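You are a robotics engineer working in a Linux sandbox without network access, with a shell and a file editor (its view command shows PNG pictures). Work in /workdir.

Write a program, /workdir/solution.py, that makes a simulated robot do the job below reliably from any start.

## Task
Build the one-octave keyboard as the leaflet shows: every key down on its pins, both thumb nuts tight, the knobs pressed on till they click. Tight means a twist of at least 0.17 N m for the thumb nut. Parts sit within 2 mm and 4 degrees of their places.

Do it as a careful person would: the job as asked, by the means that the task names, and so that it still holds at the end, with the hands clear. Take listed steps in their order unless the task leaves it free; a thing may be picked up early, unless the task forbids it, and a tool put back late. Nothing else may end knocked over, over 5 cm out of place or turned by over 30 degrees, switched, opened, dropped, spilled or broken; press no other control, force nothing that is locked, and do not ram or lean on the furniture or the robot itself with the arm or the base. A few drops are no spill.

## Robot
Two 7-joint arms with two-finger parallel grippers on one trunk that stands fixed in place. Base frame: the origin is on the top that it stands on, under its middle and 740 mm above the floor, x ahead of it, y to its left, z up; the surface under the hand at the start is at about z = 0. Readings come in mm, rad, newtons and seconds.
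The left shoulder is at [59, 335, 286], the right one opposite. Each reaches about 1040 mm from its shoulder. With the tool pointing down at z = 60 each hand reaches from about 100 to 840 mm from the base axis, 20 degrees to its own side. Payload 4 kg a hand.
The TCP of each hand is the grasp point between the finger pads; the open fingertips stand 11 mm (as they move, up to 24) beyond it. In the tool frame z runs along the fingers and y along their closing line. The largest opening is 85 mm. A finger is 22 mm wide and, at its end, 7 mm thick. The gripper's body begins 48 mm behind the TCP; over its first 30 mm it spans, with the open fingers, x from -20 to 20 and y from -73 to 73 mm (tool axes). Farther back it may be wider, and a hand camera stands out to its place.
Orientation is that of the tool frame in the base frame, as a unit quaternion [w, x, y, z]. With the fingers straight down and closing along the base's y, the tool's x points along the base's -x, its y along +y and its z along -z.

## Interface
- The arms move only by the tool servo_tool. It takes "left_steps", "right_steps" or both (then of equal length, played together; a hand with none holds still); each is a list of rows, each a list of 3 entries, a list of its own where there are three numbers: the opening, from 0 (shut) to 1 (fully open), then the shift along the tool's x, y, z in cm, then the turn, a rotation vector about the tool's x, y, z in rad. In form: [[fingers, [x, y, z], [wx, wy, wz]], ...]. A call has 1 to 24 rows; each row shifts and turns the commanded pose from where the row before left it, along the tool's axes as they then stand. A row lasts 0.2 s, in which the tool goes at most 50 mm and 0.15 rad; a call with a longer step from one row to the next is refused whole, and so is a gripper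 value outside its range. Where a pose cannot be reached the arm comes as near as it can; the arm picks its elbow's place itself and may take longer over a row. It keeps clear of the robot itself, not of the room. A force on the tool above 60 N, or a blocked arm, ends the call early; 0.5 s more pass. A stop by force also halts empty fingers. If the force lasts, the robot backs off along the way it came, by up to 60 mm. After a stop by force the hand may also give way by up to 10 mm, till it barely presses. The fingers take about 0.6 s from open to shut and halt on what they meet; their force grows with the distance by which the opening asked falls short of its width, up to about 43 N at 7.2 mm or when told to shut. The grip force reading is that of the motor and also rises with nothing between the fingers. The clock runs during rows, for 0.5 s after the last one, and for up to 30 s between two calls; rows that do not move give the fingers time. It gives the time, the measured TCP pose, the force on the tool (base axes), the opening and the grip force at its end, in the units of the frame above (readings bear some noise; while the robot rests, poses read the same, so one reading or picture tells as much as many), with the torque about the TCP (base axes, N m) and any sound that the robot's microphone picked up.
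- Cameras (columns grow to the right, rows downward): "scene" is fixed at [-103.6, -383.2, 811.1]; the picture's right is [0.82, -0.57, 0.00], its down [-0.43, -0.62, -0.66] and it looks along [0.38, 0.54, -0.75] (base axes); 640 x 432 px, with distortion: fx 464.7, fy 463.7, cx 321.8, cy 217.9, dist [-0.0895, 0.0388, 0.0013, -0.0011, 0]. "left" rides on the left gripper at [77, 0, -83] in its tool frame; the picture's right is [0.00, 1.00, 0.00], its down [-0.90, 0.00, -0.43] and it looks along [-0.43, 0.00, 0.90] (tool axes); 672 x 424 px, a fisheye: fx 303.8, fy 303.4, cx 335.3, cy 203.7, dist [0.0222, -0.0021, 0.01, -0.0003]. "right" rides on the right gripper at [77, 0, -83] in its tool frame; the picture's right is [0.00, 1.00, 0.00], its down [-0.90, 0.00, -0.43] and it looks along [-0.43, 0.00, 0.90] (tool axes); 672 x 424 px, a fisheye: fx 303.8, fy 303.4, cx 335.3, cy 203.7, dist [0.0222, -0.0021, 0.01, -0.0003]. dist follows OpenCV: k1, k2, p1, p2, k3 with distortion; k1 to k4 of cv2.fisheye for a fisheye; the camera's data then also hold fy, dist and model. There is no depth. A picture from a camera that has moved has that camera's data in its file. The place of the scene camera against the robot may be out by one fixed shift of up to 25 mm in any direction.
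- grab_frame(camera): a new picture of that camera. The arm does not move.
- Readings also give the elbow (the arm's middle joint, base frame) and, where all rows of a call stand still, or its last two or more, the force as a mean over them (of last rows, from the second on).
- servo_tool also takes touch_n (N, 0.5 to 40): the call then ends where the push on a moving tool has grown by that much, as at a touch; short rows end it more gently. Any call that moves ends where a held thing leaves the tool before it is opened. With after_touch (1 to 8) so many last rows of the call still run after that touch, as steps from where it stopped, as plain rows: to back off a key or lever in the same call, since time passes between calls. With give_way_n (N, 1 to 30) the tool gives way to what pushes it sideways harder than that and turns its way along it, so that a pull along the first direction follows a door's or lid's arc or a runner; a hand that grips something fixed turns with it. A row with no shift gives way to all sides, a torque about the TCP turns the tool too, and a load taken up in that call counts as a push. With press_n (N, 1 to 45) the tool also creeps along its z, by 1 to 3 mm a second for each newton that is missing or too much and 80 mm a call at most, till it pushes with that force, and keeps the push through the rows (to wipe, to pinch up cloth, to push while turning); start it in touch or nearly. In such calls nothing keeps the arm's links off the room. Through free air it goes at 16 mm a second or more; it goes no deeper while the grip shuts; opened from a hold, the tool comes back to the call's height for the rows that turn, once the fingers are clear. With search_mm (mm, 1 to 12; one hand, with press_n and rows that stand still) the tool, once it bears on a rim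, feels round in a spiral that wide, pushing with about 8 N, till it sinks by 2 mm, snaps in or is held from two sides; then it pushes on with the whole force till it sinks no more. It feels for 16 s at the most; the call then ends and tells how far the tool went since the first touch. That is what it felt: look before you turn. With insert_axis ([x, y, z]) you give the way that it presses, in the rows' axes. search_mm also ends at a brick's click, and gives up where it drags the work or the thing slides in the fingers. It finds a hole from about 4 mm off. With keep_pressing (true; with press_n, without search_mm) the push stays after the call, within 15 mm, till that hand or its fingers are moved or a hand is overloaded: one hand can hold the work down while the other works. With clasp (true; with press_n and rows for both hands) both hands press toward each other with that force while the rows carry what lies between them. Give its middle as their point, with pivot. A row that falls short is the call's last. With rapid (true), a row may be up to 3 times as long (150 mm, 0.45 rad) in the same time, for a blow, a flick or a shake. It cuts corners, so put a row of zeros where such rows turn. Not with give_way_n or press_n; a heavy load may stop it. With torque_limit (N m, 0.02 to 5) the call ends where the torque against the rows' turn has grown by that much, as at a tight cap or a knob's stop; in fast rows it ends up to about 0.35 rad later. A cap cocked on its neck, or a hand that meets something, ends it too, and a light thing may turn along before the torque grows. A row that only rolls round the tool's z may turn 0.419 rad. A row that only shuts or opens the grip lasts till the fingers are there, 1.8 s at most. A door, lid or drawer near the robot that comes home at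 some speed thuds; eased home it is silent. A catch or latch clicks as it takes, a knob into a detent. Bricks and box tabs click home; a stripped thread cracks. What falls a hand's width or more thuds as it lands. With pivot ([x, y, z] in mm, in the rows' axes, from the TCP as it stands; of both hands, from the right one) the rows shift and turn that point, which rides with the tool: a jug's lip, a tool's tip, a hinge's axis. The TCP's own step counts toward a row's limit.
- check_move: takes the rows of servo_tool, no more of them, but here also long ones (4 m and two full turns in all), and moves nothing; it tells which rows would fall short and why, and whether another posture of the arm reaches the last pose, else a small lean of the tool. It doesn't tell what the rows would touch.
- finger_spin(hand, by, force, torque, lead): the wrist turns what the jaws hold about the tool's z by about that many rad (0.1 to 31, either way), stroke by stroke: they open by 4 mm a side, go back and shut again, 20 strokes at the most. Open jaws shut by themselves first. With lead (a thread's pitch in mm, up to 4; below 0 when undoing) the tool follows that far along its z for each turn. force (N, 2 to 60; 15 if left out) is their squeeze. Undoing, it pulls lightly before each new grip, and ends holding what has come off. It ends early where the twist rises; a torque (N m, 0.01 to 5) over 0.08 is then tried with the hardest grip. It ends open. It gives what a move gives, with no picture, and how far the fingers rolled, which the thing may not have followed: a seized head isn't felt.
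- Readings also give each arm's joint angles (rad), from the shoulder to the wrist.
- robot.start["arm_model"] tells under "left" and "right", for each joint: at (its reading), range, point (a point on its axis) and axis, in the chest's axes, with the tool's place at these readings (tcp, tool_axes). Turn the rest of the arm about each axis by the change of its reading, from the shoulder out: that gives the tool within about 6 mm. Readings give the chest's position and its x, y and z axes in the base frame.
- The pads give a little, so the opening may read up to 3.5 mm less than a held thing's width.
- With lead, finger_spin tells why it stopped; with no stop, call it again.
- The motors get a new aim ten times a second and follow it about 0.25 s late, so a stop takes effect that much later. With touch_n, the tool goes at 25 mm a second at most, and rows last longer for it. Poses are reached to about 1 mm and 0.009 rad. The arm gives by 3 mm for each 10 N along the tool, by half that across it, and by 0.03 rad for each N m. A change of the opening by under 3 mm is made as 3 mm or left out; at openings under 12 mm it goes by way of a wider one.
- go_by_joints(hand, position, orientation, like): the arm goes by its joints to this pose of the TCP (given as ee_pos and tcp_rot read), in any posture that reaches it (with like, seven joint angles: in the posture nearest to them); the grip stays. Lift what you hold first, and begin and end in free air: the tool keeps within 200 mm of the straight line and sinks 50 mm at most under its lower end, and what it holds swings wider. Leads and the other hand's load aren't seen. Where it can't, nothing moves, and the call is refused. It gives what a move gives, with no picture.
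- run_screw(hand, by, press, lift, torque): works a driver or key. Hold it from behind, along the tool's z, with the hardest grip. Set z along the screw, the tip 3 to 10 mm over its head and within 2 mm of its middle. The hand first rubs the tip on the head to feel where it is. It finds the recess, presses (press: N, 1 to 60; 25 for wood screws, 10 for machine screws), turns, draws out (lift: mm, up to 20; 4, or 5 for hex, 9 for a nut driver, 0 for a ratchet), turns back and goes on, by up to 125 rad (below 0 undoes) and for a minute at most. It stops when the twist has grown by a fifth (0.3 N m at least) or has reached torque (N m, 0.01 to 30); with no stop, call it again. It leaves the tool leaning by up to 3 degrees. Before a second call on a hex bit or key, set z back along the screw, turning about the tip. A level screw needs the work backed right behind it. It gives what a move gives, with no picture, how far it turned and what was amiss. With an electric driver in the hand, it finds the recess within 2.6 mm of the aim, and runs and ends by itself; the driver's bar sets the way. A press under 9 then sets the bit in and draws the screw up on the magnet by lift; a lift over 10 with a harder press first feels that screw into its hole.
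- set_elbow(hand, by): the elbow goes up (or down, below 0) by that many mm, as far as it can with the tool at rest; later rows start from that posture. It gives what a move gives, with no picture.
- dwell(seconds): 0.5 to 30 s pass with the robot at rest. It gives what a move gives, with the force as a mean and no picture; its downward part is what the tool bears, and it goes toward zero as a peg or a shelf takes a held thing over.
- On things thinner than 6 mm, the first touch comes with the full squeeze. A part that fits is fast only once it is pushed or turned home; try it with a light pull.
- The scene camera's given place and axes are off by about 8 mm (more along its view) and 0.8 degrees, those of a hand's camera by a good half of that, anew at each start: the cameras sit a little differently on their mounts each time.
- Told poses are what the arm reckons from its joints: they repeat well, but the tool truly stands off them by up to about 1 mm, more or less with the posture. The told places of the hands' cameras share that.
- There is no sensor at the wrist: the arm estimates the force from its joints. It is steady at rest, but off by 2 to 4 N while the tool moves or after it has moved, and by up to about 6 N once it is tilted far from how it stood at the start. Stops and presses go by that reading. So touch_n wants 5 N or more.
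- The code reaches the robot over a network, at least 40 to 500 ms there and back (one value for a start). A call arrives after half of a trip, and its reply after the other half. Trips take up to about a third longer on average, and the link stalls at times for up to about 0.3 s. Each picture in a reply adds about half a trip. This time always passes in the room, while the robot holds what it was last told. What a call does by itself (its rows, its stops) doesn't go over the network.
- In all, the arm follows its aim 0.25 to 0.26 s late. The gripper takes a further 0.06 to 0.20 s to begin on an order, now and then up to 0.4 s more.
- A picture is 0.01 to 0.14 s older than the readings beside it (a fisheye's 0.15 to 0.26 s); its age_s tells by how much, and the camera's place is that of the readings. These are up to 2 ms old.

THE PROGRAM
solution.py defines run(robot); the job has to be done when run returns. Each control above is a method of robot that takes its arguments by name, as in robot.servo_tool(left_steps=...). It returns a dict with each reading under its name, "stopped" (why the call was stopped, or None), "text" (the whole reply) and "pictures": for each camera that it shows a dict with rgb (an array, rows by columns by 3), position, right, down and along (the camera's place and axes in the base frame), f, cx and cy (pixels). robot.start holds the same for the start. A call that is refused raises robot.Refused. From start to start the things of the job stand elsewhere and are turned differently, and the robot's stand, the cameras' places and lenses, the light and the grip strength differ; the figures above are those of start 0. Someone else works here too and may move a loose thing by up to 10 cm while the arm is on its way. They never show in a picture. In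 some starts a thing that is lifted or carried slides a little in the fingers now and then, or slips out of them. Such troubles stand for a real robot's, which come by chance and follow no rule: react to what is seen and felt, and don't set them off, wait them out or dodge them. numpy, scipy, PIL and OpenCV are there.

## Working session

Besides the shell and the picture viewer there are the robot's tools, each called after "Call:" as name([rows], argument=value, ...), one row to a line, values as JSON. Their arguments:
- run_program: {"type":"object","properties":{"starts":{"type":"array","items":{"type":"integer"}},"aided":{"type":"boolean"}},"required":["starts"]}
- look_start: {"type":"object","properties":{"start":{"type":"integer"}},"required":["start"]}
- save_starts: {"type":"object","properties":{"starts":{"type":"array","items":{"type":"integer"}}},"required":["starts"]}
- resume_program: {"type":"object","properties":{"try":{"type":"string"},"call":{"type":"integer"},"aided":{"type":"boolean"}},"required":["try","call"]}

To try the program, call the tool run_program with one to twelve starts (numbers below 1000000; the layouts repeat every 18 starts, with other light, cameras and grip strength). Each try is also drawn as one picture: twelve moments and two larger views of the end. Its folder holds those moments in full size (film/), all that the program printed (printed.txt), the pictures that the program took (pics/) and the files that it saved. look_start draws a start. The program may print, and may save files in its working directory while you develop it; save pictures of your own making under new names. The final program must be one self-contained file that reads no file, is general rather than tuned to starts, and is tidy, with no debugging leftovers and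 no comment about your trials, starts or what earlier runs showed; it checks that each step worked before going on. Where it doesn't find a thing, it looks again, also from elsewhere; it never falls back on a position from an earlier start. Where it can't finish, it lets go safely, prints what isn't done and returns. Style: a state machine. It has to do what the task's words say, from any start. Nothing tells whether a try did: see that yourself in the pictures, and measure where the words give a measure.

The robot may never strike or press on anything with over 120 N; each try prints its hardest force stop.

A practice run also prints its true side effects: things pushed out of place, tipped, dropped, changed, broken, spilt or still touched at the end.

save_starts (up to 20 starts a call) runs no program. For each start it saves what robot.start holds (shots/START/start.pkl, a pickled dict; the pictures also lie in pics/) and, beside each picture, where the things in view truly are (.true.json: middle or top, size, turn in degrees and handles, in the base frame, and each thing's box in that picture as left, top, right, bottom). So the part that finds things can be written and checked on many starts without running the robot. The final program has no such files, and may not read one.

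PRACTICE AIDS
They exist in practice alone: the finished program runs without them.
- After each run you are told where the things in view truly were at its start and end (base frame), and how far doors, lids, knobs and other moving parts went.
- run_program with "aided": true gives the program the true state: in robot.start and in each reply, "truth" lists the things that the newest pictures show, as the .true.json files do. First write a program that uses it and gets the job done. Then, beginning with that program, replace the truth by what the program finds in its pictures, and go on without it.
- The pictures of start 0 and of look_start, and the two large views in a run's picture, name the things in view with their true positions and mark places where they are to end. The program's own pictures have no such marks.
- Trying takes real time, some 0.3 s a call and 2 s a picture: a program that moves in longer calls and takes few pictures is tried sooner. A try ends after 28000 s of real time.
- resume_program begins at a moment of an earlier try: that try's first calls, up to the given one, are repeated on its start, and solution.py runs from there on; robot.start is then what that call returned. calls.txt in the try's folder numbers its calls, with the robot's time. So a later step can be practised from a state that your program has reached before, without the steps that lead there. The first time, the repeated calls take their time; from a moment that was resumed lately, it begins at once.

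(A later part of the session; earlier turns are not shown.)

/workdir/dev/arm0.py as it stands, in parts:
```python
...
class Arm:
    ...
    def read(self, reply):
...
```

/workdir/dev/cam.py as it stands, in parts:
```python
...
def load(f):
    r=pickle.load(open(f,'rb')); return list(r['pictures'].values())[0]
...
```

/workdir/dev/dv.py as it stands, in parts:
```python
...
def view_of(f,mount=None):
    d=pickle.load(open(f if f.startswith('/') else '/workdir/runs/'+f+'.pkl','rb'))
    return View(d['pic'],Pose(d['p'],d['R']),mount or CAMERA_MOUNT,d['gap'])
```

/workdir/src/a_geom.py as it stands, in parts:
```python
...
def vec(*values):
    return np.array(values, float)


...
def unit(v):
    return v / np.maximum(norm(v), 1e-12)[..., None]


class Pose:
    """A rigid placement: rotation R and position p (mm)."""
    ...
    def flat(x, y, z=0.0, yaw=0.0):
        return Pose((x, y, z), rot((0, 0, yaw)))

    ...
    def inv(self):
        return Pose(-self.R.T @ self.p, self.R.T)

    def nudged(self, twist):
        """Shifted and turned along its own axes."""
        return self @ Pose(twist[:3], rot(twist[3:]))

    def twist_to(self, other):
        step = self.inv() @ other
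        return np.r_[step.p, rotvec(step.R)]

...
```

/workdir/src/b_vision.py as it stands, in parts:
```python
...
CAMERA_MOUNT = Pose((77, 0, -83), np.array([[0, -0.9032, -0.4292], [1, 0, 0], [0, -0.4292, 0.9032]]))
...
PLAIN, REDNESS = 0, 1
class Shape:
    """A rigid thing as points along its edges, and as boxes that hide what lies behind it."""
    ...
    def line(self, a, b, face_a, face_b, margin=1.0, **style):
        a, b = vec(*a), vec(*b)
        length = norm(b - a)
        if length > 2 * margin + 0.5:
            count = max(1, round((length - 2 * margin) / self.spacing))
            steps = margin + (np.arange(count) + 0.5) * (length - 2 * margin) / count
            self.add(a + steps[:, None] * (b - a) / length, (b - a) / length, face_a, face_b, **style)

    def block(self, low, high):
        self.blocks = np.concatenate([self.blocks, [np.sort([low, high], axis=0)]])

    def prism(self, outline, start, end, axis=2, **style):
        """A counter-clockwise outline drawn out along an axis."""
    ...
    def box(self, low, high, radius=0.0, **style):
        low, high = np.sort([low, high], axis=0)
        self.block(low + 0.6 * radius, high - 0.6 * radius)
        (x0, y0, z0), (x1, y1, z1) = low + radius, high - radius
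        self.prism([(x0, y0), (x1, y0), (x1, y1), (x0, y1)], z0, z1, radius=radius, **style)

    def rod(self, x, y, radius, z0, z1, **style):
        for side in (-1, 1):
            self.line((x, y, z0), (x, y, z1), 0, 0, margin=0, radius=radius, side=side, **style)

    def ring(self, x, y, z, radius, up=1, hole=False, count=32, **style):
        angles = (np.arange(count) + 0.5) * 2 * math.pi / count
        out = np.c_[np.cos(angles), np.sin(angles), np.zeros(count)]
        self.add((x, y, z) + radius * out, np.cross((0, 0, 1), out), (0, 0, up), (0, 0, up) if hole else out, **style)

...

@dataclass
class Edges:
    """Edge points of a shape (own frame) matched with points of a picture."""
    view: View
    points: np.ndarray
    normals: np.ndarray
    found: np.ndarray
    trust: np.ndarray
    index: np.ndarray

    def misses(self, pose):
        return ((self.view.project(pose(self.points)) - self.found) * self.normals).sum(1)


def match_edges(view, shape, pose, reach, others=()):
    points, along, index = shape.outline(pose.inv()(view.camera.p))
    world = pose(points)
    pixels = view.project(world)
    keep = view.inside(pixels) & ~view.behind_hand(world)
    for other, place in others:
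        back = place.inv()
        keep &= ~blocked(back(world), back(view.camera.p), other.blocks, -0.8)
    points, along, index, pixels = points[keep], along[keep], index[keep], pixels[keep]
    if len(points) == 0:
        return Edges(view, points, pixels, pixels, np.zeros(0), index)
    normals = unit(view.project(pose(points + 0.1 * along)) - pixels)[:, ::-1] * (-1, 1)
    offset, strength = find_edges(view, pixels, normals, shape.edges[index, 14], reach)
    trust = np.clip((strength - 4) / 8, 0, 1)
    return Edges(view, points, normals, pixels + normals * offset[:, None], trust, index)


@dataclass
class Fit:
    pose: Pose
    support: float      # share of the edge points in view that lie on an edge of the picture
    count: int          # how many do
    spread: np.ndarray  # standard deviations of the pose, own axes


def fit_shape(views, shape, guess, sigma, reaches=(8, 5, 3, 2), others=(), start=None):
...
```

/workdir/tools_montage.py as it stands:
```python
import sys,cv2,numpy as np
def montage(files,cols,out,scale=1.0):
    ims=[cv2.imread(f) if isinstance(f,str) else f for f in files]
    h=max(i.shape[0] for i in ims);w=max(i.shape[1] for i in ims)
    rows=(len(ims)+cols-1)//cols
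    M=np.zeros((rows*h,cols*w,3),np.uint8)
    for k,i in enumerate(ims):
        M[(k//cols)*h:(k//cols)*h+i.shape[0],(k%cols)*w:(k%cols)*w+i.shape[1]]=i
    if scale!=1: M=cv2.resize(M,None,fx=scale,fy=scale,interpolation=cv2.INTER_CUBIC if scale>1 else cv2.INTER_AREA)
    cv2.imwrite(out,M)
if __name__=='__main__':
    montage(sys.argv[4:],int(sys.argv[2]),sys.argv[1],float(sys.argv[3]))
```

```bash
cd /workdir; cat dev/dv.py dev/models_p.py dev/arm0.py dev/survey3.py
```

```text
# dev helpers: exec the sources in one namespace
import glob,pickle,sys,os,time
sys.path.insert(0,'/workdir')
for _f in sorted(glob.glob('/workdir/src/*.py')): exec(compile(open(_f).read(),_f,'exec'))
from tools_montage import montage
np.set_printoptions(precision=3,suppress=True,linewidth=170)
def told_tool(pic):
    u,_,vt=np.linalg.svd(np.array([pic['right'],pic['down'],pic['along']]).T)
    return Pose(pic['position'],u@vt)@CAMERA_MOUNT.inv()
def oldview(f,d=np.zeros(6),gap=85):
    pic=list(pickle.load(open('/workdir/runs/'+f+'.pkl','rb'))['pictures'].values())[0]
    return View(pic,told_tool(pic),CAMERA_MOUNT.nudged(np.array(d,float)),gap)
def draw(view,items,scale=2,crop=None,gam=0.75,others=(),flip=True):
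    im=cv2.resize((255*(view.image[:,:,::-1]/255)**gam).astype(np.uint8),None,fx=scale,fy=scale,interpolation=cv2.INTER_CUBIC)
    for shape,pose in items:
        m=match_edges(view,shape,pose,2,[o for o in others if o[1] is not pose])
        if not len(m.points): continue
        for a,t,e in zip(view.project(pose(m.points)),m.trust,m.misses(pose)):
            c=(0,255,0) if t>.5 and abs(e)<.9 else (0,0,255) if t>.5 else (255,128,0)
            cv2.circle(im,(int(((a[0]+.5)*scale-.5)*16),int(((a[1]+.5)*scale-.5)*16)),13,c,-1,cv2.LINE_AA,4)
    if crop is not None:
        c=view.project(crop[0])*scale; w,h=crop[1:]
        im=cv2.getRectSubPix(im,(w,h),(float(round(c[0])),float(round(c[1]))))
    return np.ascontiguousarray(im[::-1,::-1]) if flip else im
def bundle(views,objs,g,free,mount0,reaches=(6,4,3,2,2,2),vs=(.4,.4,.4,.0015,.0015,.0015),ms=(3,3,3,.01,.01,.01),verbose=True):
    """objs: list of [builder(g), pose, sigma, view indices]; fits free params, object poses, mount and per-view errors"""
    nk=len(free);no=len(objs);nv=len(views)
    sg=np.r_[np.full(nk,1.5),np.concatenate([o[2] for o in objs]),ms,np.tile(vs,nv)]; x=np.zeros(len(sg))
    def state(x):
        gg=dict(g)
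        for n,(k,v) in enumerate(zip(free,x)): gg[k]=g[k]+v+0.004+0.0011*(n*7%13)
        for i,v in enumerate(views): v.camera=v.tool@mount0.nudged(x[nk+6*no:nk+6*no+6]+x[nk+6*no+6+6*i:nk+6*no+12+6*i])
        return gg,[o[1].nudged(x[nk+6*i:nk+6*i+6]) for i,o in enumerate(objs)]
    def pts(shape,m,pose):
        r=shape.edges[m.index]; eye=pose.inv()(m.view.camera.p); ac=unit(np.cross(r[:,3:6],unit(eye-r[:,:3])))
        sgn=np.where(r[:,15]!=0,r[:,15],np.sign((ac*(r[:,6:9]+r[:,9:12])).sum(1)))
        return r[:,:3]+ac*(sgn*r[:,12])[:,None]
    for reach in reaches:
        gg,poses=state(x); shapes=[o[0](gg) for o in objs]
        M=[(i,match_edges(views[j],shapes[i],poses[i],reach,[(shapes[k],poses[k]) for k in range(no) if k!=i])) for i,o in enumerate(objs) for j in o[3]]
        M=[m for m in M if len(m[1].points)]
        def res(x,rebuild=False):
            gg,poses=state(x); sh=[o[0](gg) for o in objs] if rebuild else shapes
            if any(len(a.edges)!=len(b.edges) for a,b in zip(sh,shapes)): return None
            return np.concatenate([((m.view.project(poses[i](pts(sh[i],m,poses[i]) if rebuild else m.points))-m.found)*m.normals).sum(1) for i,m in M])
        r=res(x); tr=np.concatenate([m.trust for i,m in M]); J=[]
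        for k in range(len(x)):
            e=np.zeros(len(x));e[k]=sg[k]*1e-4; a=res(x+e,k<nk)
            J.append((a-r)*1e4 if a is not None else (r-res(x-e,True))*1e4)
        J=np.array(J).T; d=np.zeros(len(x))
        for sc in np.geomspace(.6,.25,8)*reach:
            w=tr/(1+((r+J@d)/sc)**2)**2/1.0; H=J.T@(J*w[:,None])+np.eye(len(x)); d=-np.linalg.solve(H,J.T@(w*r)+x/sg)
        x=x+d*sg
    gg,poses=state(x); sd=np.sqrt(np.diag(np.linalg.inv(H)))*sg
    if verbose:
        print('n',len(r),'med',np.median(abs(r+J@d)[tr>.5]))
        print(', '.join('%s=%.2f(%.2f)'%(k,gg[k],s) for k,s in zip(free,sd)))
        print('mount',x[nk+6*no:nk+6*no+6]*[1,1,1,1e3,1e3,1e3],'view rms',x[nk+6*no+6:].reshape(-1,6).std(0)*[1,1,1,1e3,1e3,1e3])
        for p in poses: print(p.p,round(math.degrees(p.yaw),2),round(math.degrees(p.tilt),2),end=' | ')
        print()
    return gg,poses,mount0.nudged(x[nk+6*no:nk+6*no+6])
def view_of(f,mount=None):
    d=pickle.load(open(f if f.startswith('/') else '/workdir/runs/'+f+'.pkl','rb'))
    return View(d['pic'],Pose(d['p'],d['R']),mount or CAMERA_MOUNT,d['gap'])
# parametric models for dev fitting
G=dict(wi=95,wo=111,vf=-86,vr=86,vs=26,zb=14,zf=15.5,zc=22,zh=40,zk=40,vk=49,vkr=84,rc=2.0,s0=-70,s1=-50,s2=-30,s3=-13.5,s4=26,s5=47,
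 pitch=23.5,vw=-60,vb=-22,vp=36,pr=1.5,us=96,vst=65,rs=3,uk=46.5,vk2=65,rk=3,vbase=-84,
 kw=11.25,kt=5.5,kn=-19,kh=54.5,kr=2,kl=64,kz=16,
 bw=5.5,bt=4.5,bl=41,bn=17,bs=-36,bz=16,bh=31.5,bH=28,
 pw=111,pd=29,pt=6,pv=8,pus=96,puk=46.5,prs=3.5,prk=3.5,
 nr=12,nh=14,nhole=2.5,kr0=10,kr1=9.5,kH=20,kcap=7,z0=1.0,zc0=1.0)
G.update(wi=94.5,vs=25,zb=16,zf=17.3,zc=24,zh=41,zk=40.5,vbase=-83,vst=64,vk2=64,rk=2.5,uk=46,puk=46,pv=9,kh=54,kw=11.4,kt=5.8,bl=40.5,bh=31,bt=4.8,s3=-14,s5=46,rc=2.5)
def case_shape(g=G):
    s=Shape(3.0)
    s.box((-g['wi'],g['vbase'],0),(g['wi'],g['vkr'],g['zb']))
    s.box((-g['wi'],g['vk'],g['zb']),(g['wi'],g['vkr'],g['zk']))
    e=s.edges; s.edges=e[(abs(e[:,3])>.9)&(e[:,2]>1)&~((e[:,1]>0)&(e[:,2]<20))]
    for a,b in(('s0','s1'),('s2','s3'),('s4','s5')):
        for v,d in((g[a],-1),(g[b],1)):
            s.line((-92,v,g['zf']),(92,v,g['zf']),(0,d,0),(0,0,1),crease=False,colour=REDNESS)
            s.line((-92,v,g['zb']),(92,v,g['zb']),(0,d,0),(0,0,-1),crease=False,colour=REDNESS)
    for d in(-1,1):
        s.box((d*g['wi'],g['vf'],g['zc0']),(d*g['wo'],g['vs'],g['zc']),radius=g['rc'])
        s.box((d*g['wi'],g['vs'],g['zc0']),(d*g['wo'],g['vr'],g['zh']),radius=g['rc'])
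        for v0,v1 in((-83,-72),(-48,-32),(-11,24)): s.line((d*g['wi'],v0,g['zb']),(d*g['wi'],v1,g['zb']),(0,0,1),(-d,0,0),colour=REDNESS)
        s.rod(d*g['us'],g['vst'],g['rs'],43,58)
    for d in(-1,0,1): s.rod(d*g['uk'],g['vk2'],g['rk'],43,58)
    s.spacing=1.5
    for k in range(8):
        s.rod((k-3.5)*g['pitch'],g['vw'],g['pr'],18.5,23,colour=REDNESS); s.rod((k-3.5)*g['pitch'],g['vp'],g['pr'],18.5,25,colour=REDNESS)
    for k in(-3,-2,0,1,2):
        s.rod(k*g['pitch'],g['vb'],g['pr'],18.5,23,colour=REDNESS); s.rod(k*g['pitch'],g['vp'],g['pr'],18.5,25,colour=REDNESS)
    return s
def white_shape(left,right,g=G):
    s=Shape(2.0); w,n,l=g['kw'],g['kn'],g['kl']
    a=-g['kt'] if left else -w; b=g['kt'] if right else w
    o=[(-w,-l),(w,-l)]+([(w,n),(b,n)] if right else [])+[(b,l),(a,l)]+([(a,n),(-w,n)] if left else [])
    s.prism(o,g['z0'],g['kz']); s.block((-w,-l,0),(w,n,g['kz'])); s.block((a,-l,0),(b,l,g['kz']))
    s.ring(0,g['kh'],g['kz'],g['kr'],hole=True,count=12)
    return s
def black_shape(g=G):
    s=Shape(2.0); w,t,l,n,z,H,f=g['bw'],g['bt'],g['bl'],g['bn'],g['bz'],g['bH'],g['bs']
    X,Y,Z=np.eye(3); fr=unit(vec(0,-(H-z),f+l))
    for d in(-1,1):
        sd=unit(vec(d*(H-z),0,w-t))
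        s.line((d*w,-l,g['z0']),(d*w,l,g['z0']),d*X,-Z); s.line((d*w,n,z),(d*w,l,z),d*X,Z); s.line((d*t,f,H),(d*t,n,H),sd,Z)
        s.line((d*w,-l,0),(d*w,-l,z),d*X,-Y); s.line((d*w,l,0),(d*w,l,z),d*X,Y); s.line((d*w,-l,z),(d*t,f,H),sd,fr); s.line((d*w,n,z),(d*t,n,H),sd,Y)
        s.line((d*w,-l,z),(d*w,n,z),d*X,sd,crease=False)
        s.line((-w,d*l,g['z0']),(w,d*l,g['z0']),d*Y,-Z)
    s.line((-w,l,z),(w,l,z),Y,Z); s.line((-w,-l,z),(w,-l,z),-Y,fr); s.line((-t,f,H),(t,f,H),fr,Z); s.line((-t,n,H),(t,n,H),Y,Z)
    s.block((-w,-l,0),(w,l,z)); s.block((-t,f,0),(t,n,H)); s.ring(0,g['bh'],z,g['kr'],hole=True,count=12)
    return s
def panel_shape(g=G):
    s=Shape(3.0); s.box((-g['pw'],-g['pd'],0),(g['pw'],g['pd'],g['pt']))
    for u in(-g['pus'],g['pus']): s.ring(u,g['pv'],g['pt'],g['prs'],hole=True,count=16)
    for u in(-g['puk'],0,g['puk']): s.ring(u,g['pv'],g['pt'],g['prk'],hole=True,count=16)
    return s
def nut_shape(g=G):
    s=Shape(2.0); s.ring(0,0,g['nh'],g['nr']); s.ring(0,0,0,g['nr'],up=-1); s.rod(0,0,g['nr'],1,g['nh']-1); s.ring(0,0,g['nh'],g['nhole'],hole=True,count=12); return s
def knob_shape(g=G):
    s=Shape(2.0); s.ring(0,0,g['kH'],g['kr1'],crease=False); s.ring(0,0,0,g['kr0'],up=-1); s.rod(0,0,(g['kr0']+g['kr1'])/2,1,g['kH']-1); s.ring(0,0,g['kH'],g['kcap'],hole=True); return s
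G.update(wi=94.5,wo=111,vf=-85.7,vr=86.3,vs=25,zb=15.7,zf=17.2,zc=23.4,zh=40.7,zk=40.5,vk=48.8,vkr=83.5,rc=2.7,s1=-50,s2=-30,s3=-14,s4=26,s5=46,vw=-60,vb=-22,vp=35.8,us=96,vst=64,rs=3.1,uk=46,vk2=63.6,rk=2.4,vbase=-83.3,
 kw=11.4,kt=5.75,kn=-19,kh=54,kr=1.8,bw=5.3,bt=4.85,bl=40.4,bn=17.7,bs=-35.2,bh=30.7,pv=9,pus=96,puk=46,prs=3.3,prk=3.1,zc0=2.5,
 fh=42.6,ft=7,fx=11,fx2=-11,fz=11,fz0=-26.5)
def pads_shape(g=G):
    s=Shape(1.5)
    for d in(-1,1):
        s.box((g['fx2'],d*g['fh'],g['fz0']),(g['fx'],d*(g['fh']+g['ft']),g['fz']))
    return s

# ---------------------------------------------------------------- arms (first version)
import pickle, time
FINGERS_DOWN = np.diag([-1.0, 1.0, -1.0])
LOG = []


def hand_pose(x, y, z, yaw=0.0, pitch=0.0):
    return Pose((x, y, z), rot((0, 0, yaw)) @ rot((0, -pitch, 0)) @ FINGERS_DOWN)


def heading(tool):
    return math.atan2(-tool.R[0, 1], tool.R[1, 1])


def extra(r):
    return [l for l in r['text'].split('\n') if not l.startswith(('left_', 'right_', 'chest', 'clock', 'truth', 'left joints allow', 'right joints allow'))]


class Arm:
    def __init__(self, robot, side):
        self.robot, self.side = robot, side
        self.sign = 1 if side == "left" else -1
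        self.shoulder = vec(60, 330 * self.sign)
        self.read(robot.start)
        self.aim = self.tool
        self.opening = 1.0
        self.mount = CAMERA_MOUNT
        self.yaw = self.azimuth(self.aim.p) + self.sign * (math.pi - self.joints[6])
        self.yaw += wrap(heading(self.aim) - self.yaw)
        self.n = 0

    def read(self, reply):
        w, x, y, z = reply[self.side + "_tcp_rot"]
        self.tool = Pose(reply[self.side + "_ee_pos"], Rotation.from_quat((x, y, z, w)).as_matrix())
        self.gap = reply[self.side + "_finger_gap"]
        self.force = np.array(reply[self.side + "_contact_force"])
        self.joints = reply[self.side + "_joint angles"]
        self.reply = reply
        LOG.append((self.side, self.tool.p, self.tool.R, self.joints, reply[self.side + "_elbow"]))

    def azimuth(self, p):
        return math.atan2(p[1] - self.shoulder[1], p[0] - self.shoulder[0])

    def wound(self, pose):
        middle = self.azimuth(pose.p) + self.sign * 2.9
        return middle + wrap(heading(pose) - middle)

    def line(self, a, b, turn=None, step=48, spin=0.145):
        turn = wrap(heading(b) - heading(a)) if turn is None else turn
        rest = rotvec((rot((0, 0, turn)) @ a.R).T @ b.R)
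        count = max(1, math.ceil(max(norm(b.p - a.p) / step, math.hypot(turn, norm(rest)) * 1.02 / spin)))
        return [Pose(a.p + (b.p - a.p) * t, rot((0, 0, turn * t)) @ a.R @ rot(rest * t)) for t in np.arange(1, count + 1) / count]

    def rows(self, path, start=None):
        out, at = [], start or self.aim
        for pose in path:
            t = at.twist_to(pose)
            out.append([float(self.opening), (t[:3] / 10).tolist(), t[3:].tolist()])
            at = pose
        return out

    def run(self, path, tag='', **options):
        for i in range(0, len(path), 24):
            part = path[i:i + 24]
            t0 = time.time()
            before = self.aim
            reply = self.robot.servo_tool(**{self.side + "_steps": self.rows(part)}, **options)
            self.read(reply)
            self.aim = part[-1]
            bad = reply["stopped"] or "out of reach" in reply["text"] or "press_n" in options
            if reply["stopped"] and "row's line" in reply["stopped"]:
                way = unit(part[-1].p - before.p)
                self.aim = Pose(before.p + way * (way @ (self.tool.p - before.p)), part[-1].R)
            elif bad:
                self.aim = self.tool
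            self.yaw += sum(wrap(heading(b) - heading(a)) for a, b in zip([before] + part, part))
            self.yaw += wrap(heading(self.aim) - self.yaw)
            self.show(tag, part[-1], t0)
            if bad:
                return False
        return True

    def show(self, tag, want, t0):
        r = self.reply
        print('%s %s t=%.1f (%.1f) at %s yaw %.2f err %s %s F %s T %s gap %.1f/%.0f %s' % (self.side[0], tag, r['clock'], time.time() - t0, self.tool.p, self.yaw, np.round(self.tool.p - want.p, 1), np.round(want.twist_to(self.tool)[3:] * 1e3), self.force, r[self.side + '_wrist_torque'], self.gap, r[self.side + '_grip_force'], extra(r) or ''))

    def go(self, goal, still=1, gap=None, step=48, check=True, tag='go', **options):
        if gap is not None:
            self.opening = gap / 85.0
        turn = self.wound(goal) - self.yaw if norm(goal.p - self.aim.p) > 30 or abs(wrap(heading(goal) - self.yaw)) > 0.3 else None
        path = self.line(self.aim, goal, turn, step)
        if check and (turn is not None):
            k = math.ceil(len(path) / 20)
            r = self.robot.check_move(**{self.side + "_steps": self.rows(path[::-1][::k][::-1])})
            if self.n < 1 or 'short' in r['text']: print('check', goal.p, {a: b for a, b in r.items() if a not in ('truth',)})
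            self.n += 1
            if 'short by' in r['text']:
                return False
        return self.run(path + [goal] * still, tag, **options)

    def look(self, name):
        pic = self.robot.grab_frame(camera=self.side)["pictures"][self.side]
        pickle.dump(dict(pic=pic, p=self.tool.p, R=self.tool.R, gap=self.gap, side=self.side), open(name + '.pkl', 'wb'))
        return View(pic, self.tool, self.mount, self.gap)

    def eye_at(self, x, y, z, yaw=0.0, pitch=0.0):
        pose = hand_pose(0, 0, 0, yaw, pitch)
        return pose.shifted(vec(x, y, z) - pose(CAMERA_MOUNT.p))

def run(robot):
    arms = [Arm(robot, s) for s in ('left', 'right')]
    case = [t for t in robot.start['truth'] if t['name'] == 'keyboard case'][0]
    cx, cy = case['centre'][:2]
    for a in arms:
        a.go(a.aim.raised(max(0, 310 - a.aim.p[2])), still=0)
        if a.go(a.eye_at(340, a.sign * 380, 420, 0 if a.sign * a.yaw < 2 else 0, -0.25), still=2): a.look(a.side[0] + 's0')
    for a in arms:
        s = a.sign
        if a.go(a.eye_at(520, s * 330, 400, s * 1.57, -0.3), still=2): a.look(a.side[0] + 's1')
        if a.go(a.eye_at(330, s * 40, 400, 0, -0.25), still=2): a.look(a.side[0] + 's2')
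        az = a.azimuth((cx, cy))
        for i, (rel, h) in enumerate(((1.0, 230), (2.6, 190), (4.2, 230))):
            yaw = az + s * rel
            if a.go(a.eye_at(cx - 40 * math.cos(yaw), cy - 40 * math.sin(yaw), h, yaw, 0), still=2): a.look(a.side[0] + 'c%d' % i)
        a.go(hand_pose(330, s * 380, 310, s * 2.0), still=0)
    pickle.dump(LOG, open('log.pkl', 'wb'))
```

View /workdir/start0/pics/000_scene.png

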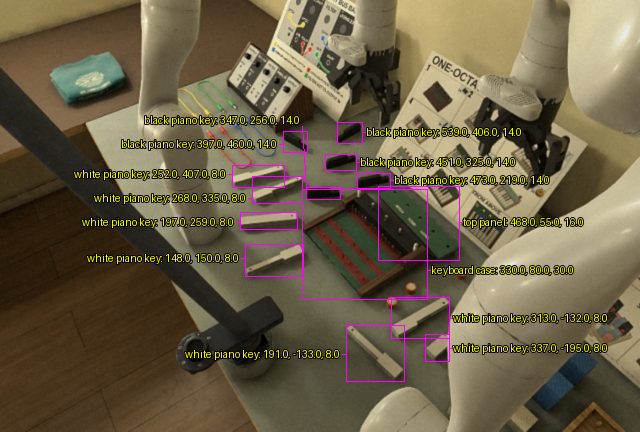

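```bash
cd /workdir; ls shots/0 shots/0/pics runs/004_start0; python3 -c "
import json,pickle
s=pickle.load(open('shots/0/start.pkl','rb'))
print(s.keys())
import glob
for f in glob.glob('shots/0/pics/*scene*.true.json'):
    for t in json.load(open(f)): print(t) if isinstance(t,dict) else print(t)
" | cut -c1-260; cat tools_montage.py
```

```text
runs/004_start0:
calls.txt
film
film.png
lc0.pkl
lc1.pkl
lc2.pkl
log.pkl
ls0.pkl
ls1.pkl
ls2.pkl
pics
printed.txt
rc0.pkl
rc1.pkl
rc2.pkl
rs0.pkl
rs1.pkl
rs2.pkl
solution.py

shots/0:
pics
start.pkl

shots/0/pics:
000_left.json
000_left.png
000_left.true.json
000_right.json
000_right.png
000_right.true.json
000_scene.json
000_scene.png
000_scene.true.json
dict_keys(['stopped', 'text', 'clock', 'left_ee_pos', 'left_tcp_rot', 'left_contact_force', 'left_wrist_torque', 'left_finger_gap', 'left_grip_force', 'left_joint angles', 'left_elbow', 'right_ee_pos', 'right_tcp_rot', 'right_contact_force', 'right_wrist_torqu
time_s
things
import sys,cv2,numpy as np
def montage(files,cols,out,scale=1.0):
    ims=[cv2.imread(f) if isinstance(f,str) else f for f in files]
    h=max(i.shape[0] for i in ims);w=max(i.shape[1] for i in ims)
    rows=(len(ims)+cols-1)//cols
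    M=np.zeros((rows*h,cols*w,3),np.uint8)
    for k,i in enumerate(ims):
        M[(k//cols)*h:(k//cols)*h+i.shape[0],(k%cols)*w:(k%cols)*w+i.shape[1]]=i
    if scale!=1: M=cv2.resize(M,None,fx=scale,fy=scale,interpolation=cv2.INTER_CUBIC if scale>1 else cv2.INTER_AREA)
    cv2.imwrite(out,M)
if __name__=='__main__':
    montage(sys.argv[4:],int(sys.argv[2]),sys.argv[1],float(sys.argv[3]))
```

```bash
cd /workdir; cat > tmp/t.py <<'E'
exec(open('dev/dv.py').read())
ims=[]
for n in ['ls0','ls1','ls2','rs0','rs1','rs2']:
    v=view_of('004_start0/'+n); ims.append(np.ascontiguousarray(v.image[::-1,::-1,::-1].astype(np.uint8)))
montage(ims,3,'tmp/a.png',0.9)
import json
seen={}
for f in glob.glob('shots/0/pics/*.true.json'):
    for t in json.load(open(f))['things']:
        seen[(t['name'],tuple(t['centre']))]={k:v for k,v in t.items() if k!='box'}
for k in sorted(seen): print(seen[k])
E
python3 tmp/t.py | cut -c1-220
```

```text
{'name': 'black piano key', 'centre': [347.0, 256.0, 14.0], 'size': [11.0, 82.0, 28.0], 'yaw': -118.0, 'tilt': 0, 'foot_top_z': [0.0, 28.0]}
{'name': 'black piano key', 'centre': [397.0, 460.0, 14.0], 'size': [11.0, 82.0, 28.0], 'yaw': -166.0, 'tilt': 0, 'foot_top_z': [0.0, 28.0]}
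{'name': 'black piano key', 'centre': [451.0, 325.0, 14.0], 'size': [11.0, 82.0, 28.0], 'yaw': -102.0, 'tilt': 0, 'foot_top_z': [0.0, 28.0]}
{'name': 'black piano key', 'centre': [473.0, 219.0, 14.0], 'size': [11.0, 82.0, 28.0], 'yaw': -109.0, 'tilt': 0, 'foot_top_z': [0.0, 28.0]}
{'name': 'black piano key', 'centre': [539.0, 406.0, 14.0], 'size': [11.0, 82.0, 28.0], 'yaw': 96.0, 'tilt': 0, 'foot_top_z': [0.0, 28.0]}
{'name': 'keyboard case', 'centre': [330.0, 80.0, 30.0], 'size': [222.0, 172.0, 60.0], 'yaw': -90.0, 'tilt': 0, 'foot_top_z': [0.0, 61.0]}
{'name': 'thumb nut', 'centre': [436.0, -260.0, 7.0], 'size': [24.0, 24.0, 14.0], 'yaw': 3.0, 'tilt': 0, 'foot_top_z': [0.0, 14.0]}
{'name': 'top panel', 'centre': [468.0, 55.0, 16.0], 'size': [222.0, 58.0, 14.0], 'yaw': -94.0, 'tilt': 0, 'foot_top_z': [9.0, 23.0]}
{'name': 'white piano key', 'centre': [148.0, 150.0, 8.0], 'size': [22.0, 128.0, 16.0], 'yaw': 83.0, 'tilt': 0, 'foot_top_z': [0.0, 16.0]}
{'name': 'white piano key', 'centre': [191.0, -133.0, 8.0], 'size': [22.0, 128.0, 16.0], 'yaw': 8.0, 'tilt': 0, 'foot_top_z': [0.0, 16.0]}
{'name': 'white piano key', 'centre': [197.0, 259.0, 8.0], 'size': [22.0, 128.0, 16.0], 'yaw': -117.0, 'tilt': 0, 'foot_top_z': [0.0, 16.0]}
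{'name': 'white piano key', 'centre': [252.0, 407.0, 8.0], 'size': [22.0, 128.0, 16.0], 'yaw': -103.0, 'tilt': 0, 'foot_top_z': [0.0, 16.0]}
{'name': 'white piano key', 'centre': [268.0, 335.0, 8.0], 'size': [22.0, 128.0, 16.0], 'yaw': -95.0, 'tilt': 0, 'foot_top_z': [0.0, 16.0]}
{'name': 'white piano key', 'centre': [313.0, -132.0, 8.0], 'size': [22.0, 128.0, 16.0], 'yaw': -95.0, 'tilt': 0, 'foot_top_z': [0.0, 16.0]}
{'name': 'white piano key', 'centre': [337.0, -195.0, 8.0], 'size': [22.0, 128.0, 16.0], 'yaw': -87.0, 'tilt': 0, 'foot_top_z': [0.0, 16.0]}
{'name': 'white piano key', 'centre': [340.0, -255.0, 8.0], 'size': [22.0, 128.0, 16.0], 'yaw': -88.0, 'tilt': 0, 'foot_top_z': [0.0, 16.0]}
```

View /workdir/tmp/a.png

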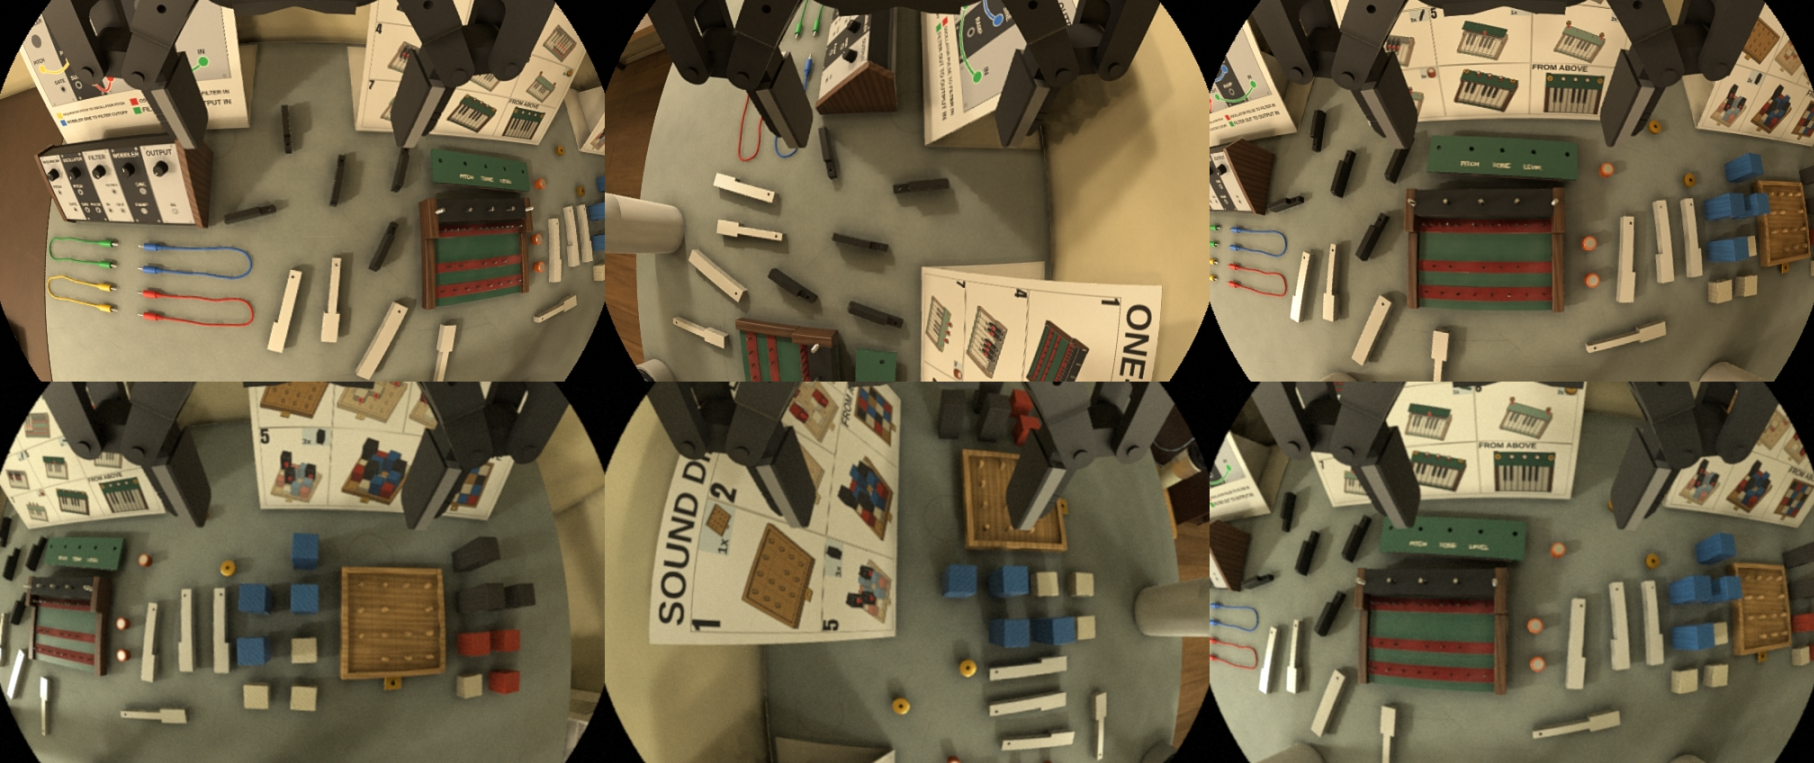

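```bash
cd /workdir; cp -r src src_old1; python3 - <<'E'
s=open('src/b_vision.py').read()
i=s.index('@dataclass\nclass Fit:')
s=s[:i]+'''@dataclass
class Fit:
    pose: Pose
    support: float      # share of the edge points in view that lie on an edge of the picture
    count: int          # how many do


def adjust(terms, sigma, reaches, start=None):
    """Finds the unknowns (zero, give or take sigma) that put the shapes' edges on those in the pictures.

    Each term is a view, a shape, a function from the unknowns to the shape's pose, and what may hide it.
    """
    sigma = np.array(sigma, float)
    x = np.zeros(len(sigma)) if start is None else start / sigma
    eye = np.eye(len(sigma))
    for reach in reaches:
        matches = [(match_edges(view, shape, place(x * sigma), reach, others), place)
                   for view, shape, place, others in terms]

        def misses(at):
            return np.concatenate([match.misses(place(at * sigma)) for match, place in matches])
        base = misses(x)
        trust = np.concatenate([match.trust for match, _ in matches])
        jacobian = np.array([(misses(x + 1e-3 * probe) - base) * 1e3 for probe in eye]).T
        step = np.zeros(len(sigma))
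        for scale in np.geomspace(0.6, 0.25, 6) * reach:
            weight = trust / (1 + ((base + jacobian @ step) / scale) ** 2) ** 2 / max(1.0, 0.3 * reach) ** 2
            step = -np.linalg.solve(jacobian.T @ (jacobian * weight[:, None]) + eye, jacobian.T @ (weight * base) + x)
        x = x + step
    good = trust * (abs(base + jacobian @ step) < 0.9)
    return x * sigma, good.sum() / max(len(good), 1), int(good.sum())


def fit_shape(views, shape, guess, sigma, reaches=(8, 5, 3, 2), others=(), start=None):
    """Moves a shape from a guess (good to sigma, own axes) until it matches the pictures."""
    terms = [(view, shape, guess.nudged, others) for view in views]
    twist, support, count = adjust(terms, sigma, reaches, None if start is None else guess.twist_to(start))
    return Fit(guess.nudged(twist), support, count)
'''
s=s.replace("trust = np.clip((strength - 4) / 8, 0, 1)","trust = np.clip((strength - 2.5) / 5, 0, 1)")
open('src/b_vision.py','w').write(s)
E
cat > src/c_models.py <<'E'


# ---------------------------------------------------------------- the kit, in mm
# Every part has its origin under its middle, x toward the player's right and y toward the rear.

PITCH = 23.5
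WHITE_PLACES = [(k - 3.5) * PITCH for k in range(8)]
BLACK_PLACES = [k * PITCH for k in (-3, -2, 0, 1, 2)]
STUD_PLACES, SHAFT_PLACES, POST_ROW = (-96.0, 96.0), (-46.0, 0.0, 46.0), 64.0
WHITE_PIN_ROW, BLACK_PIN_ROW, REAR_PIN_ROW = -60.0, -22.0, 35.8
FELT_TOP, BLOCK_TOP, POST_TOP = 17.2, 40.6, 60.5
WHITE_HOLE, BLACK_HOLE, PANEL_HOLES = 54.0, 30.7, 9.0
PANEL_THICKNESS, NUT_HEIGHT, KNOB_HEIGHT = 6.0, 14.0, 20.0
X, Y, Z = np.eye(3)


def case_shape():
    shape = Shape(3.0)
    shape.box((-94.5, -83.3, 0), (94.5, 83.5, 15.7))
    shape.box((-94.5, 48.8, 15.7), (94.5, 83.5, BLOCK_TOP))
    rows = shape.edges
    shape.edges = rows[(abs(rows[:, 3]) > 0.9) & (rows[:, 2] > 1) & ~((rows[:, 1] > 0) & (rows[:, 2] < 20))]
    for front, rear in ((-70, -50), (-30, -14), (26, 46)):
        for y, way in ((front, -1), (rear, 1)):
            shape.line((-92, y, FELT_TOP), (92, y, FELT_TOP), way * Y, Z, crease=False, colour=REDNESS)
            shape.line((-92, y, 15.7), (92, y, 15.7), way * Y, -Z, crease=False, colour=REDNESS)
    for side in (-1, 1):
        shape.box((side * 94.5, -85.7, 2.5), (side * 111, 25, 23.4), radius=2.7)
        shape.box((side * 94.5, 25, 2.5), (side * 111, 86.3, 40.7), radius=2.7)
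        for front, rear in ((-83, -72), (-48, -32), (-11, 24)):
            shape.line((side * 94.5, front, 15.7), (side * 94.5, rear, 15.7), Z, -side * X, colour=REDNESS)
    for x in STUD_PLACES:
        shape.rod(x, POST_ROW, 3.1, 43, 58)
    for x in SHAFT_PLACES:
        shape.rod(x, POST_ROW - 0.3, 2.4, 43, 58)
    shape.spacing = 1.5
    for places, row in ((WHITE_PLACES, WHITE_PIN_ROW), (BLACK_PLACES, BLACK_PIN_ROW)):
        for x in places:
            shape.rod(x, row, 1.5, 18.5, 23, colour=REDNESS)
            shape.rod(x, REAR_PIN_ROW, 1.5, 18.5, 25, colour=REDNESS)
    return shape


def white_shape(left_notch, right_notch):
    shape = Shape(2.0)
    head, notch, end = 11.4, -19, 64
    left, right = -5.75 if left_notch else -head, 5.75 if right_notch else head
    shape.prism([(-head, -end), (head, -end)] + [(head, notch), (right, notch)] * right_notch
                + [(right, end), (left, end)] + [(left, notch), (-head, notch)] * left_notch, 1, 16)
    shape.block((-head, -end, 0), (head, notch, 16))
    shape.block((left, -end, 0), (right, end, 16))
    shape.ring(0, WHITE_HOLE, 16, 1.8, hole=True, count=12)
    return shape


def black_shape():
    shape = Shape(2.0)
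    body, ridge, end, front, rear, low, top = 5.3, 4.85, 40.4, -35.2, 17.7, 16, 28
    slope = unit(vec(0, low - top, front + end))
    for way in (-1, 1):
        x, r, flank = way * body, way * ridge, unit(vec(way * (top - low), 0, body - ridge))
        shape.line((x, -end, 1), (x, end, 1), way * X, -Z)
        shape.line((x, rear, low), (x, end, low), way * X, Z)
        shape.line((r, front, top), (r, rear, top), flank, Z)
        shape.line((x, -end, 0), (x, -end, low), way * X, -Y)
        shape.line((x, end, 0), (x, end, low), way * X, Y)
        shape.line((x, -end, low), (r, front, top), flank, slope)
        shape.line((x, rear, low), (r, rear, top), flank, Y)
        shape.line((x, -end, low), (x, rear, low), way * X, flank, crease=False)
        shape.line((-body, way * end, 1), (body, way * end, 1), way * Y, -Z)
    shape.line((-body, end, low), (body, end, low), Y, Z)
    shape.line((-body, -end, low), (body, -end, low), -Y, slope)
    shape.line((-ridge, front, top), (ridge, front, top), slope, Z)
    shape.line((-ridge, rear, top), (ridge, rear, top), Y, Z)
    shape.block((-body, -end, 0), (body, end, low))
    shape.block((-ridge, front, 0), (ridge, rear, top))
    shape.ring(0, BLACK_HOLE, low, 1.8, hole=True, count=12)
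    return shape


def panel_shape():
    shape = Shape(3.0)
    shape.box((-111, -29, 0), (111, 29, PANEL_THICKNESS))
    for places, radius in ((STUD_PLACES, 3.3), (SHAFT_PLACES, 3.1)):
        for x in places:
            shape.ring(x, PANEL_HOLES, PANEL_THICKNESS, radius, hole=True, count=16)
    return shape


def round_shape(radius, height, mark):
    shape = Shape(2.0)
    shape.ring(0, 0, height, radius)
    shape.ring(0, 0, 1, radius, up=-1)
    shape.rod(0, 0, radius, 1.5, height - 1)
    shape.ring(0, 0, height, mark, hole=True, count=16)
    shape.block((-0.7 * radius, -0.7 * radius, 0), (0.7 * radius, 0.7 * radius, height))
    return shape


def pads_shape():
    """The open finger pads, in the tool's frame."""
    shape = Shape(1.5)
    for way in (-1, 1):
        shape.box((-10.9, way * 42.8, -26.55), (10.9, way * 49.55, 10.9))
    return shape
E
cat > tmp/t.py <<'E'
exec(open('dev/dv.py').read())
M=pickle.load(open('tmp/mounts.pkl','rb')); print(M.keys(), type(M[(0,'l')]))
ims=[]
for n in ['rc0','rc1','rc2','lc0','lc1','lc2']:
    v=view_of('004_start0/'+n); ims.append(np.ascontiguousarray(v.image[::-1,::-1,::-1].astype(np.uint8)))
montage(ims,3,'tmp/a.png',0.9)
E
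python3 tmp/t.py; ls runs/002_start0 runs/003_start0
```

```text
dict_keys([(0, 'l'), (0, 'r'), (1, 'l'), (1, 'r')]) <class 'numpy.ndarray'>
runs/002_start0:
black.pkl
black.png
calls.txt
case0.pkl
case0.png
case1.pkl
case1.png
case2.pkl
case2.png
case3.pkl
case3.png
film
film.png
keysL.pkl
keysL.png
keysLhigh.pkl
keysLhigh.png
keysR.pkl
keysR.png
keysRhigh.pkl
keysRhigh.png
leaf0.pkl
leaf0.png
leaf1.pkl
leaf1.png
leaf2.pkl
leaf2.png
leaf3.pkl
leaf3.png
panel.pkl
panel.png
pics
printed.txt
solution.py

runs/003_start0:
c0.pkl
c0.png
c1.pkl
c1.png
c10.pkl
c10.png
c11.pkl
c11.png
c12.pkl
c12.png
c13.pkl
c13.png
c14.pkl
c14.png
c2.pkl
c2.png
c3.pkl
c3.png
c4.pkl
c4.png
c5.pkl
c5.png
c6.pkl
c6.png
c7.pkl
c7.png
c8.pkl
c8.png
c9.pkl
c9.png
calls.txt
film
film.png
fing0.pkl
fing0.png
fing100.pkl
fing100.png
fing13.pkl
fing13.png
fing26.pkl
fing26.png
fing40.pkl
fing40.png
k0.pkl
k0.png
k1.pkl
k1.png
k2.pkl
k2.png
k3.pkl
k3.png
pics
printed.txt
solution.py
```

View /workdir/tmp/a.png

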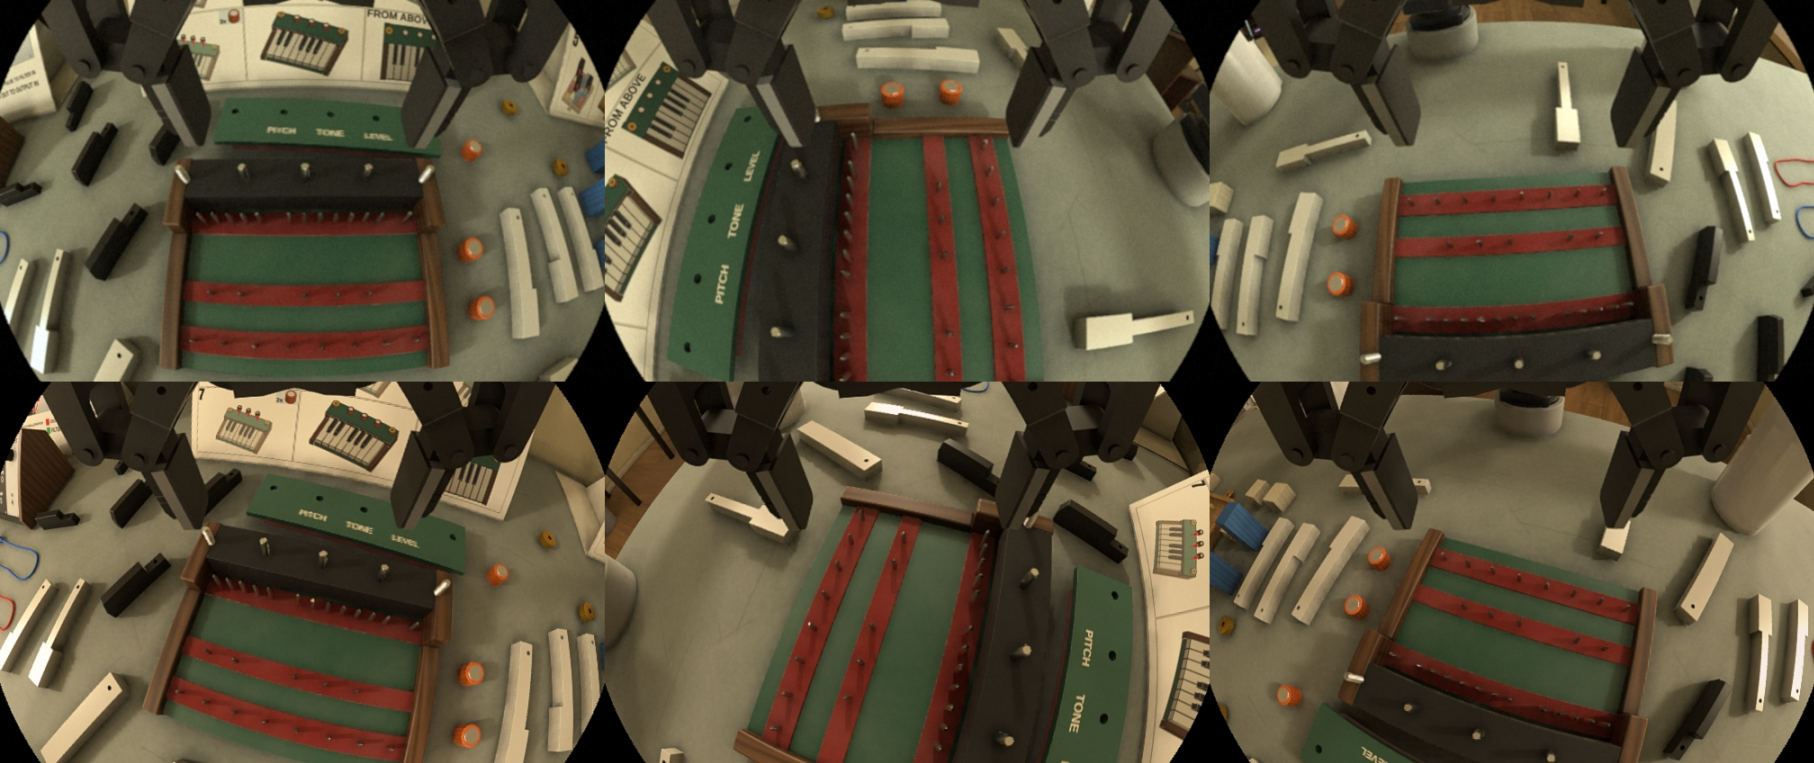

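```bash
cd /workdir; cat >> src/c_models.py <<'E'


CASE, PANEL, BLACK, PADS = case_shape(), panel_shape(), black_shape(), pads_shape()
E
cat > src/d_calib.py <<'E'


def calibrate(views, case):
    """The camera's true place on its hand, and the case's pose, from views of the case and of the open pads."""
    sigma = np.r_[6, 6, 1, 0.004, 0.004, 0.04, 4, 4, 4, 0.008, 0.008, 0.008,
                  np.tile((0.3, 0.3, 0.3, 0.001, 0.001, 0.001), len(views))]
    mount = views[0].tool.inv() @ views[0].camera
    x = np.zeros(len(sigma))

    def case_term(i, view):
        return view, CASE, lambda at: (view.camera @ mount.nudged(at[6:12] + at[12 + 6 * i:18 + 6 * i]).inv()
                                       @ view.tool.inv() @ case.nudged(at[:6])), ()
    for i, view in enumerate(views):
        seen = fit_shape([view], CASE, case, (10, 10, 6, 0.015, 0.015, 0.05), (20, 14, 9, 6, 4, 3)).pose
        x[12 + 6 * i:18 + 6 * i] = view.camera.twist_to(case @ seen.inv() @ view.camera)
    terms = [case_term(i, view) for i, view in enumerate(views)]
    x, support, _ = adjust(terms, sigma, (3, 3, 3, 2, 2), x)
    return mount.nudged(x[6:12]), case.nudged(x[:6]), support
E
cat > tmp/t.py <<'E'
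exec(open('dev/dv.py').read())
M=pickle.load(open('tmp/mounts.pkl','rb'))
for st,c in((0,(330,80,0,-90)),(1,None),(2,(212,-410,0,94))):
  if c is None:
    import json
    c=[t for t in json.load(open('shots/1/pics/000_scene.true.json'))['things'] if 'case' in t['name']][0]; c=(*c['centre'][:2],0,c['yaw'])
  case=Pose.flat(c[0]+3,c[1]-3,0,math.radians(c[3]+1.5))
  for s in 'lr':
    vs=[view_of('004_start%d/%sc%d'%(st,s,i)) for i in range(3) if os.path.exists('runs/004_start%d/%sc%d.pkl'%(st,s,i))]
    if not vs: continue
    t0=time.time(); m,cs,sup=calibrate(vs,case)
    print(st,s,len(vs),CAMERA_MOUNT.twist_to(m)*[1,1,1,1e3,1e3,1e3],M.get((st,s),np.zeros(6))*[1,1,1,1e3,1e3,1e3],cs.p,round(math.degrees(cs.yaw),2),round(sup,2),round(time.time()-t0,1))
E
python3 tmp/t.py
```

```text
0 l 3 [-1.829 -1.316  1.076 -8.085  4.357  1.215] [-1.725 -1.557  1.019 -9.509  2.813  4.749] [329.881  80.195   0.095] -89.91 0.86 0.4
0 r 3 [ 1.249  0.207  5.61   1.211  1.131 -1.145] [ 1.264  0.227  5.748  2.093  2.92  -7.127] [330.555  79.792   0.307] -90.32 0.83 0.4
1 l 3 [-6.832  1.491  5.621 -2.297  1.746  0.668] [-7.042  1.23   5.73  -3.12   3.543 -1.154] [330.096  79.306   0.281] -90.25 0.85 0.4
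1 r 3 [-2.76  -3.349  0.815 -2.884 -2.39  -1.929] [-2.82  -3.117  0.916 -1.91  -1.926 -1.448] [330.306  79.931   0.144] -90.11 0.88 0.4
2 r 2 [ 3.958 -0.83   1.287  5.262  4.041 -0.546] [0. 0. 0. 0. 0. 0.] [ 211.422 -409.532    0.094] 93.2 0.83 0.3
```

```bash
cd /workdir; sed -i 's/shape.box((-10.9, way \* 42.8, -26.55), (10.9, way \* 49.55, 10.9))/shape.box((-10.9, way * 42.8, -26.55), (10.9, way * 49.55, 10.9), crease=False)/' src/c_models.py; cat tmp/g3.py | head -40; grep -n "behind_hand" -r dev tmp/*.py
```

```text
exec(open('/workdir/dev/dv.py').read()); exec(open('/workdir/dev/models_p.py').read())
F=lambda x,y,yaw,z=0:Pose.flat(x,y,z,math.radians(yaw))
out={};ims=[]
for s in (0,1):
  for h in 'lr':
    V=[view_of('004_start%d/%s%s'%(s,h,n)) for n in('s2','c0','c1','c2')]
    g,poses,mount=bundle(V,[[case_shape,F(330,80,-90),[2,2,.3,.0003,.0003,.01],range(4)]],G,[],CAMERA_MOUNT,reaches=(14,10,7,4,3,2,2))
    out[s,h]=mount
    # fingers
    gg=dict(G); free='fh ft fx fx2 fz fz0'.split()
    W=[view_of('004_start%d/%s%s'%(s,h,n)) for n in('s0','s1','s2','c0','c1','c2')]
    for v in W: v.tool=Pose(); v.behind_hand=lambda p:np.zeros(len(p),bool)
    gg,ps,_=bundle(W,[[pads_shape,Pose(),[.001,1,.001,.005,.00001,.005],range(6)]],gg,free,mount,vs=[1e-6]*6,ms=[1e-6]*6,reaches=(6,4,3,2,2))
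    ims.append(draw(W[3],[(pads_shape(gg),ps[0])],crop=((0,0,-5),900,330)))
pickle.dump({k:CAMERA_MOUNT.twist_to(m) for k,m in out.items()},open('/workdir/tmp/mounts.pkl','wb'))
montage(ims,2,'/workdir/tmp/a.png')
tmp/g3.py:12:    for v in W: v.tool=Pose(); v.behind_hand=lambda p:np.zeros(len(p),bool)
```

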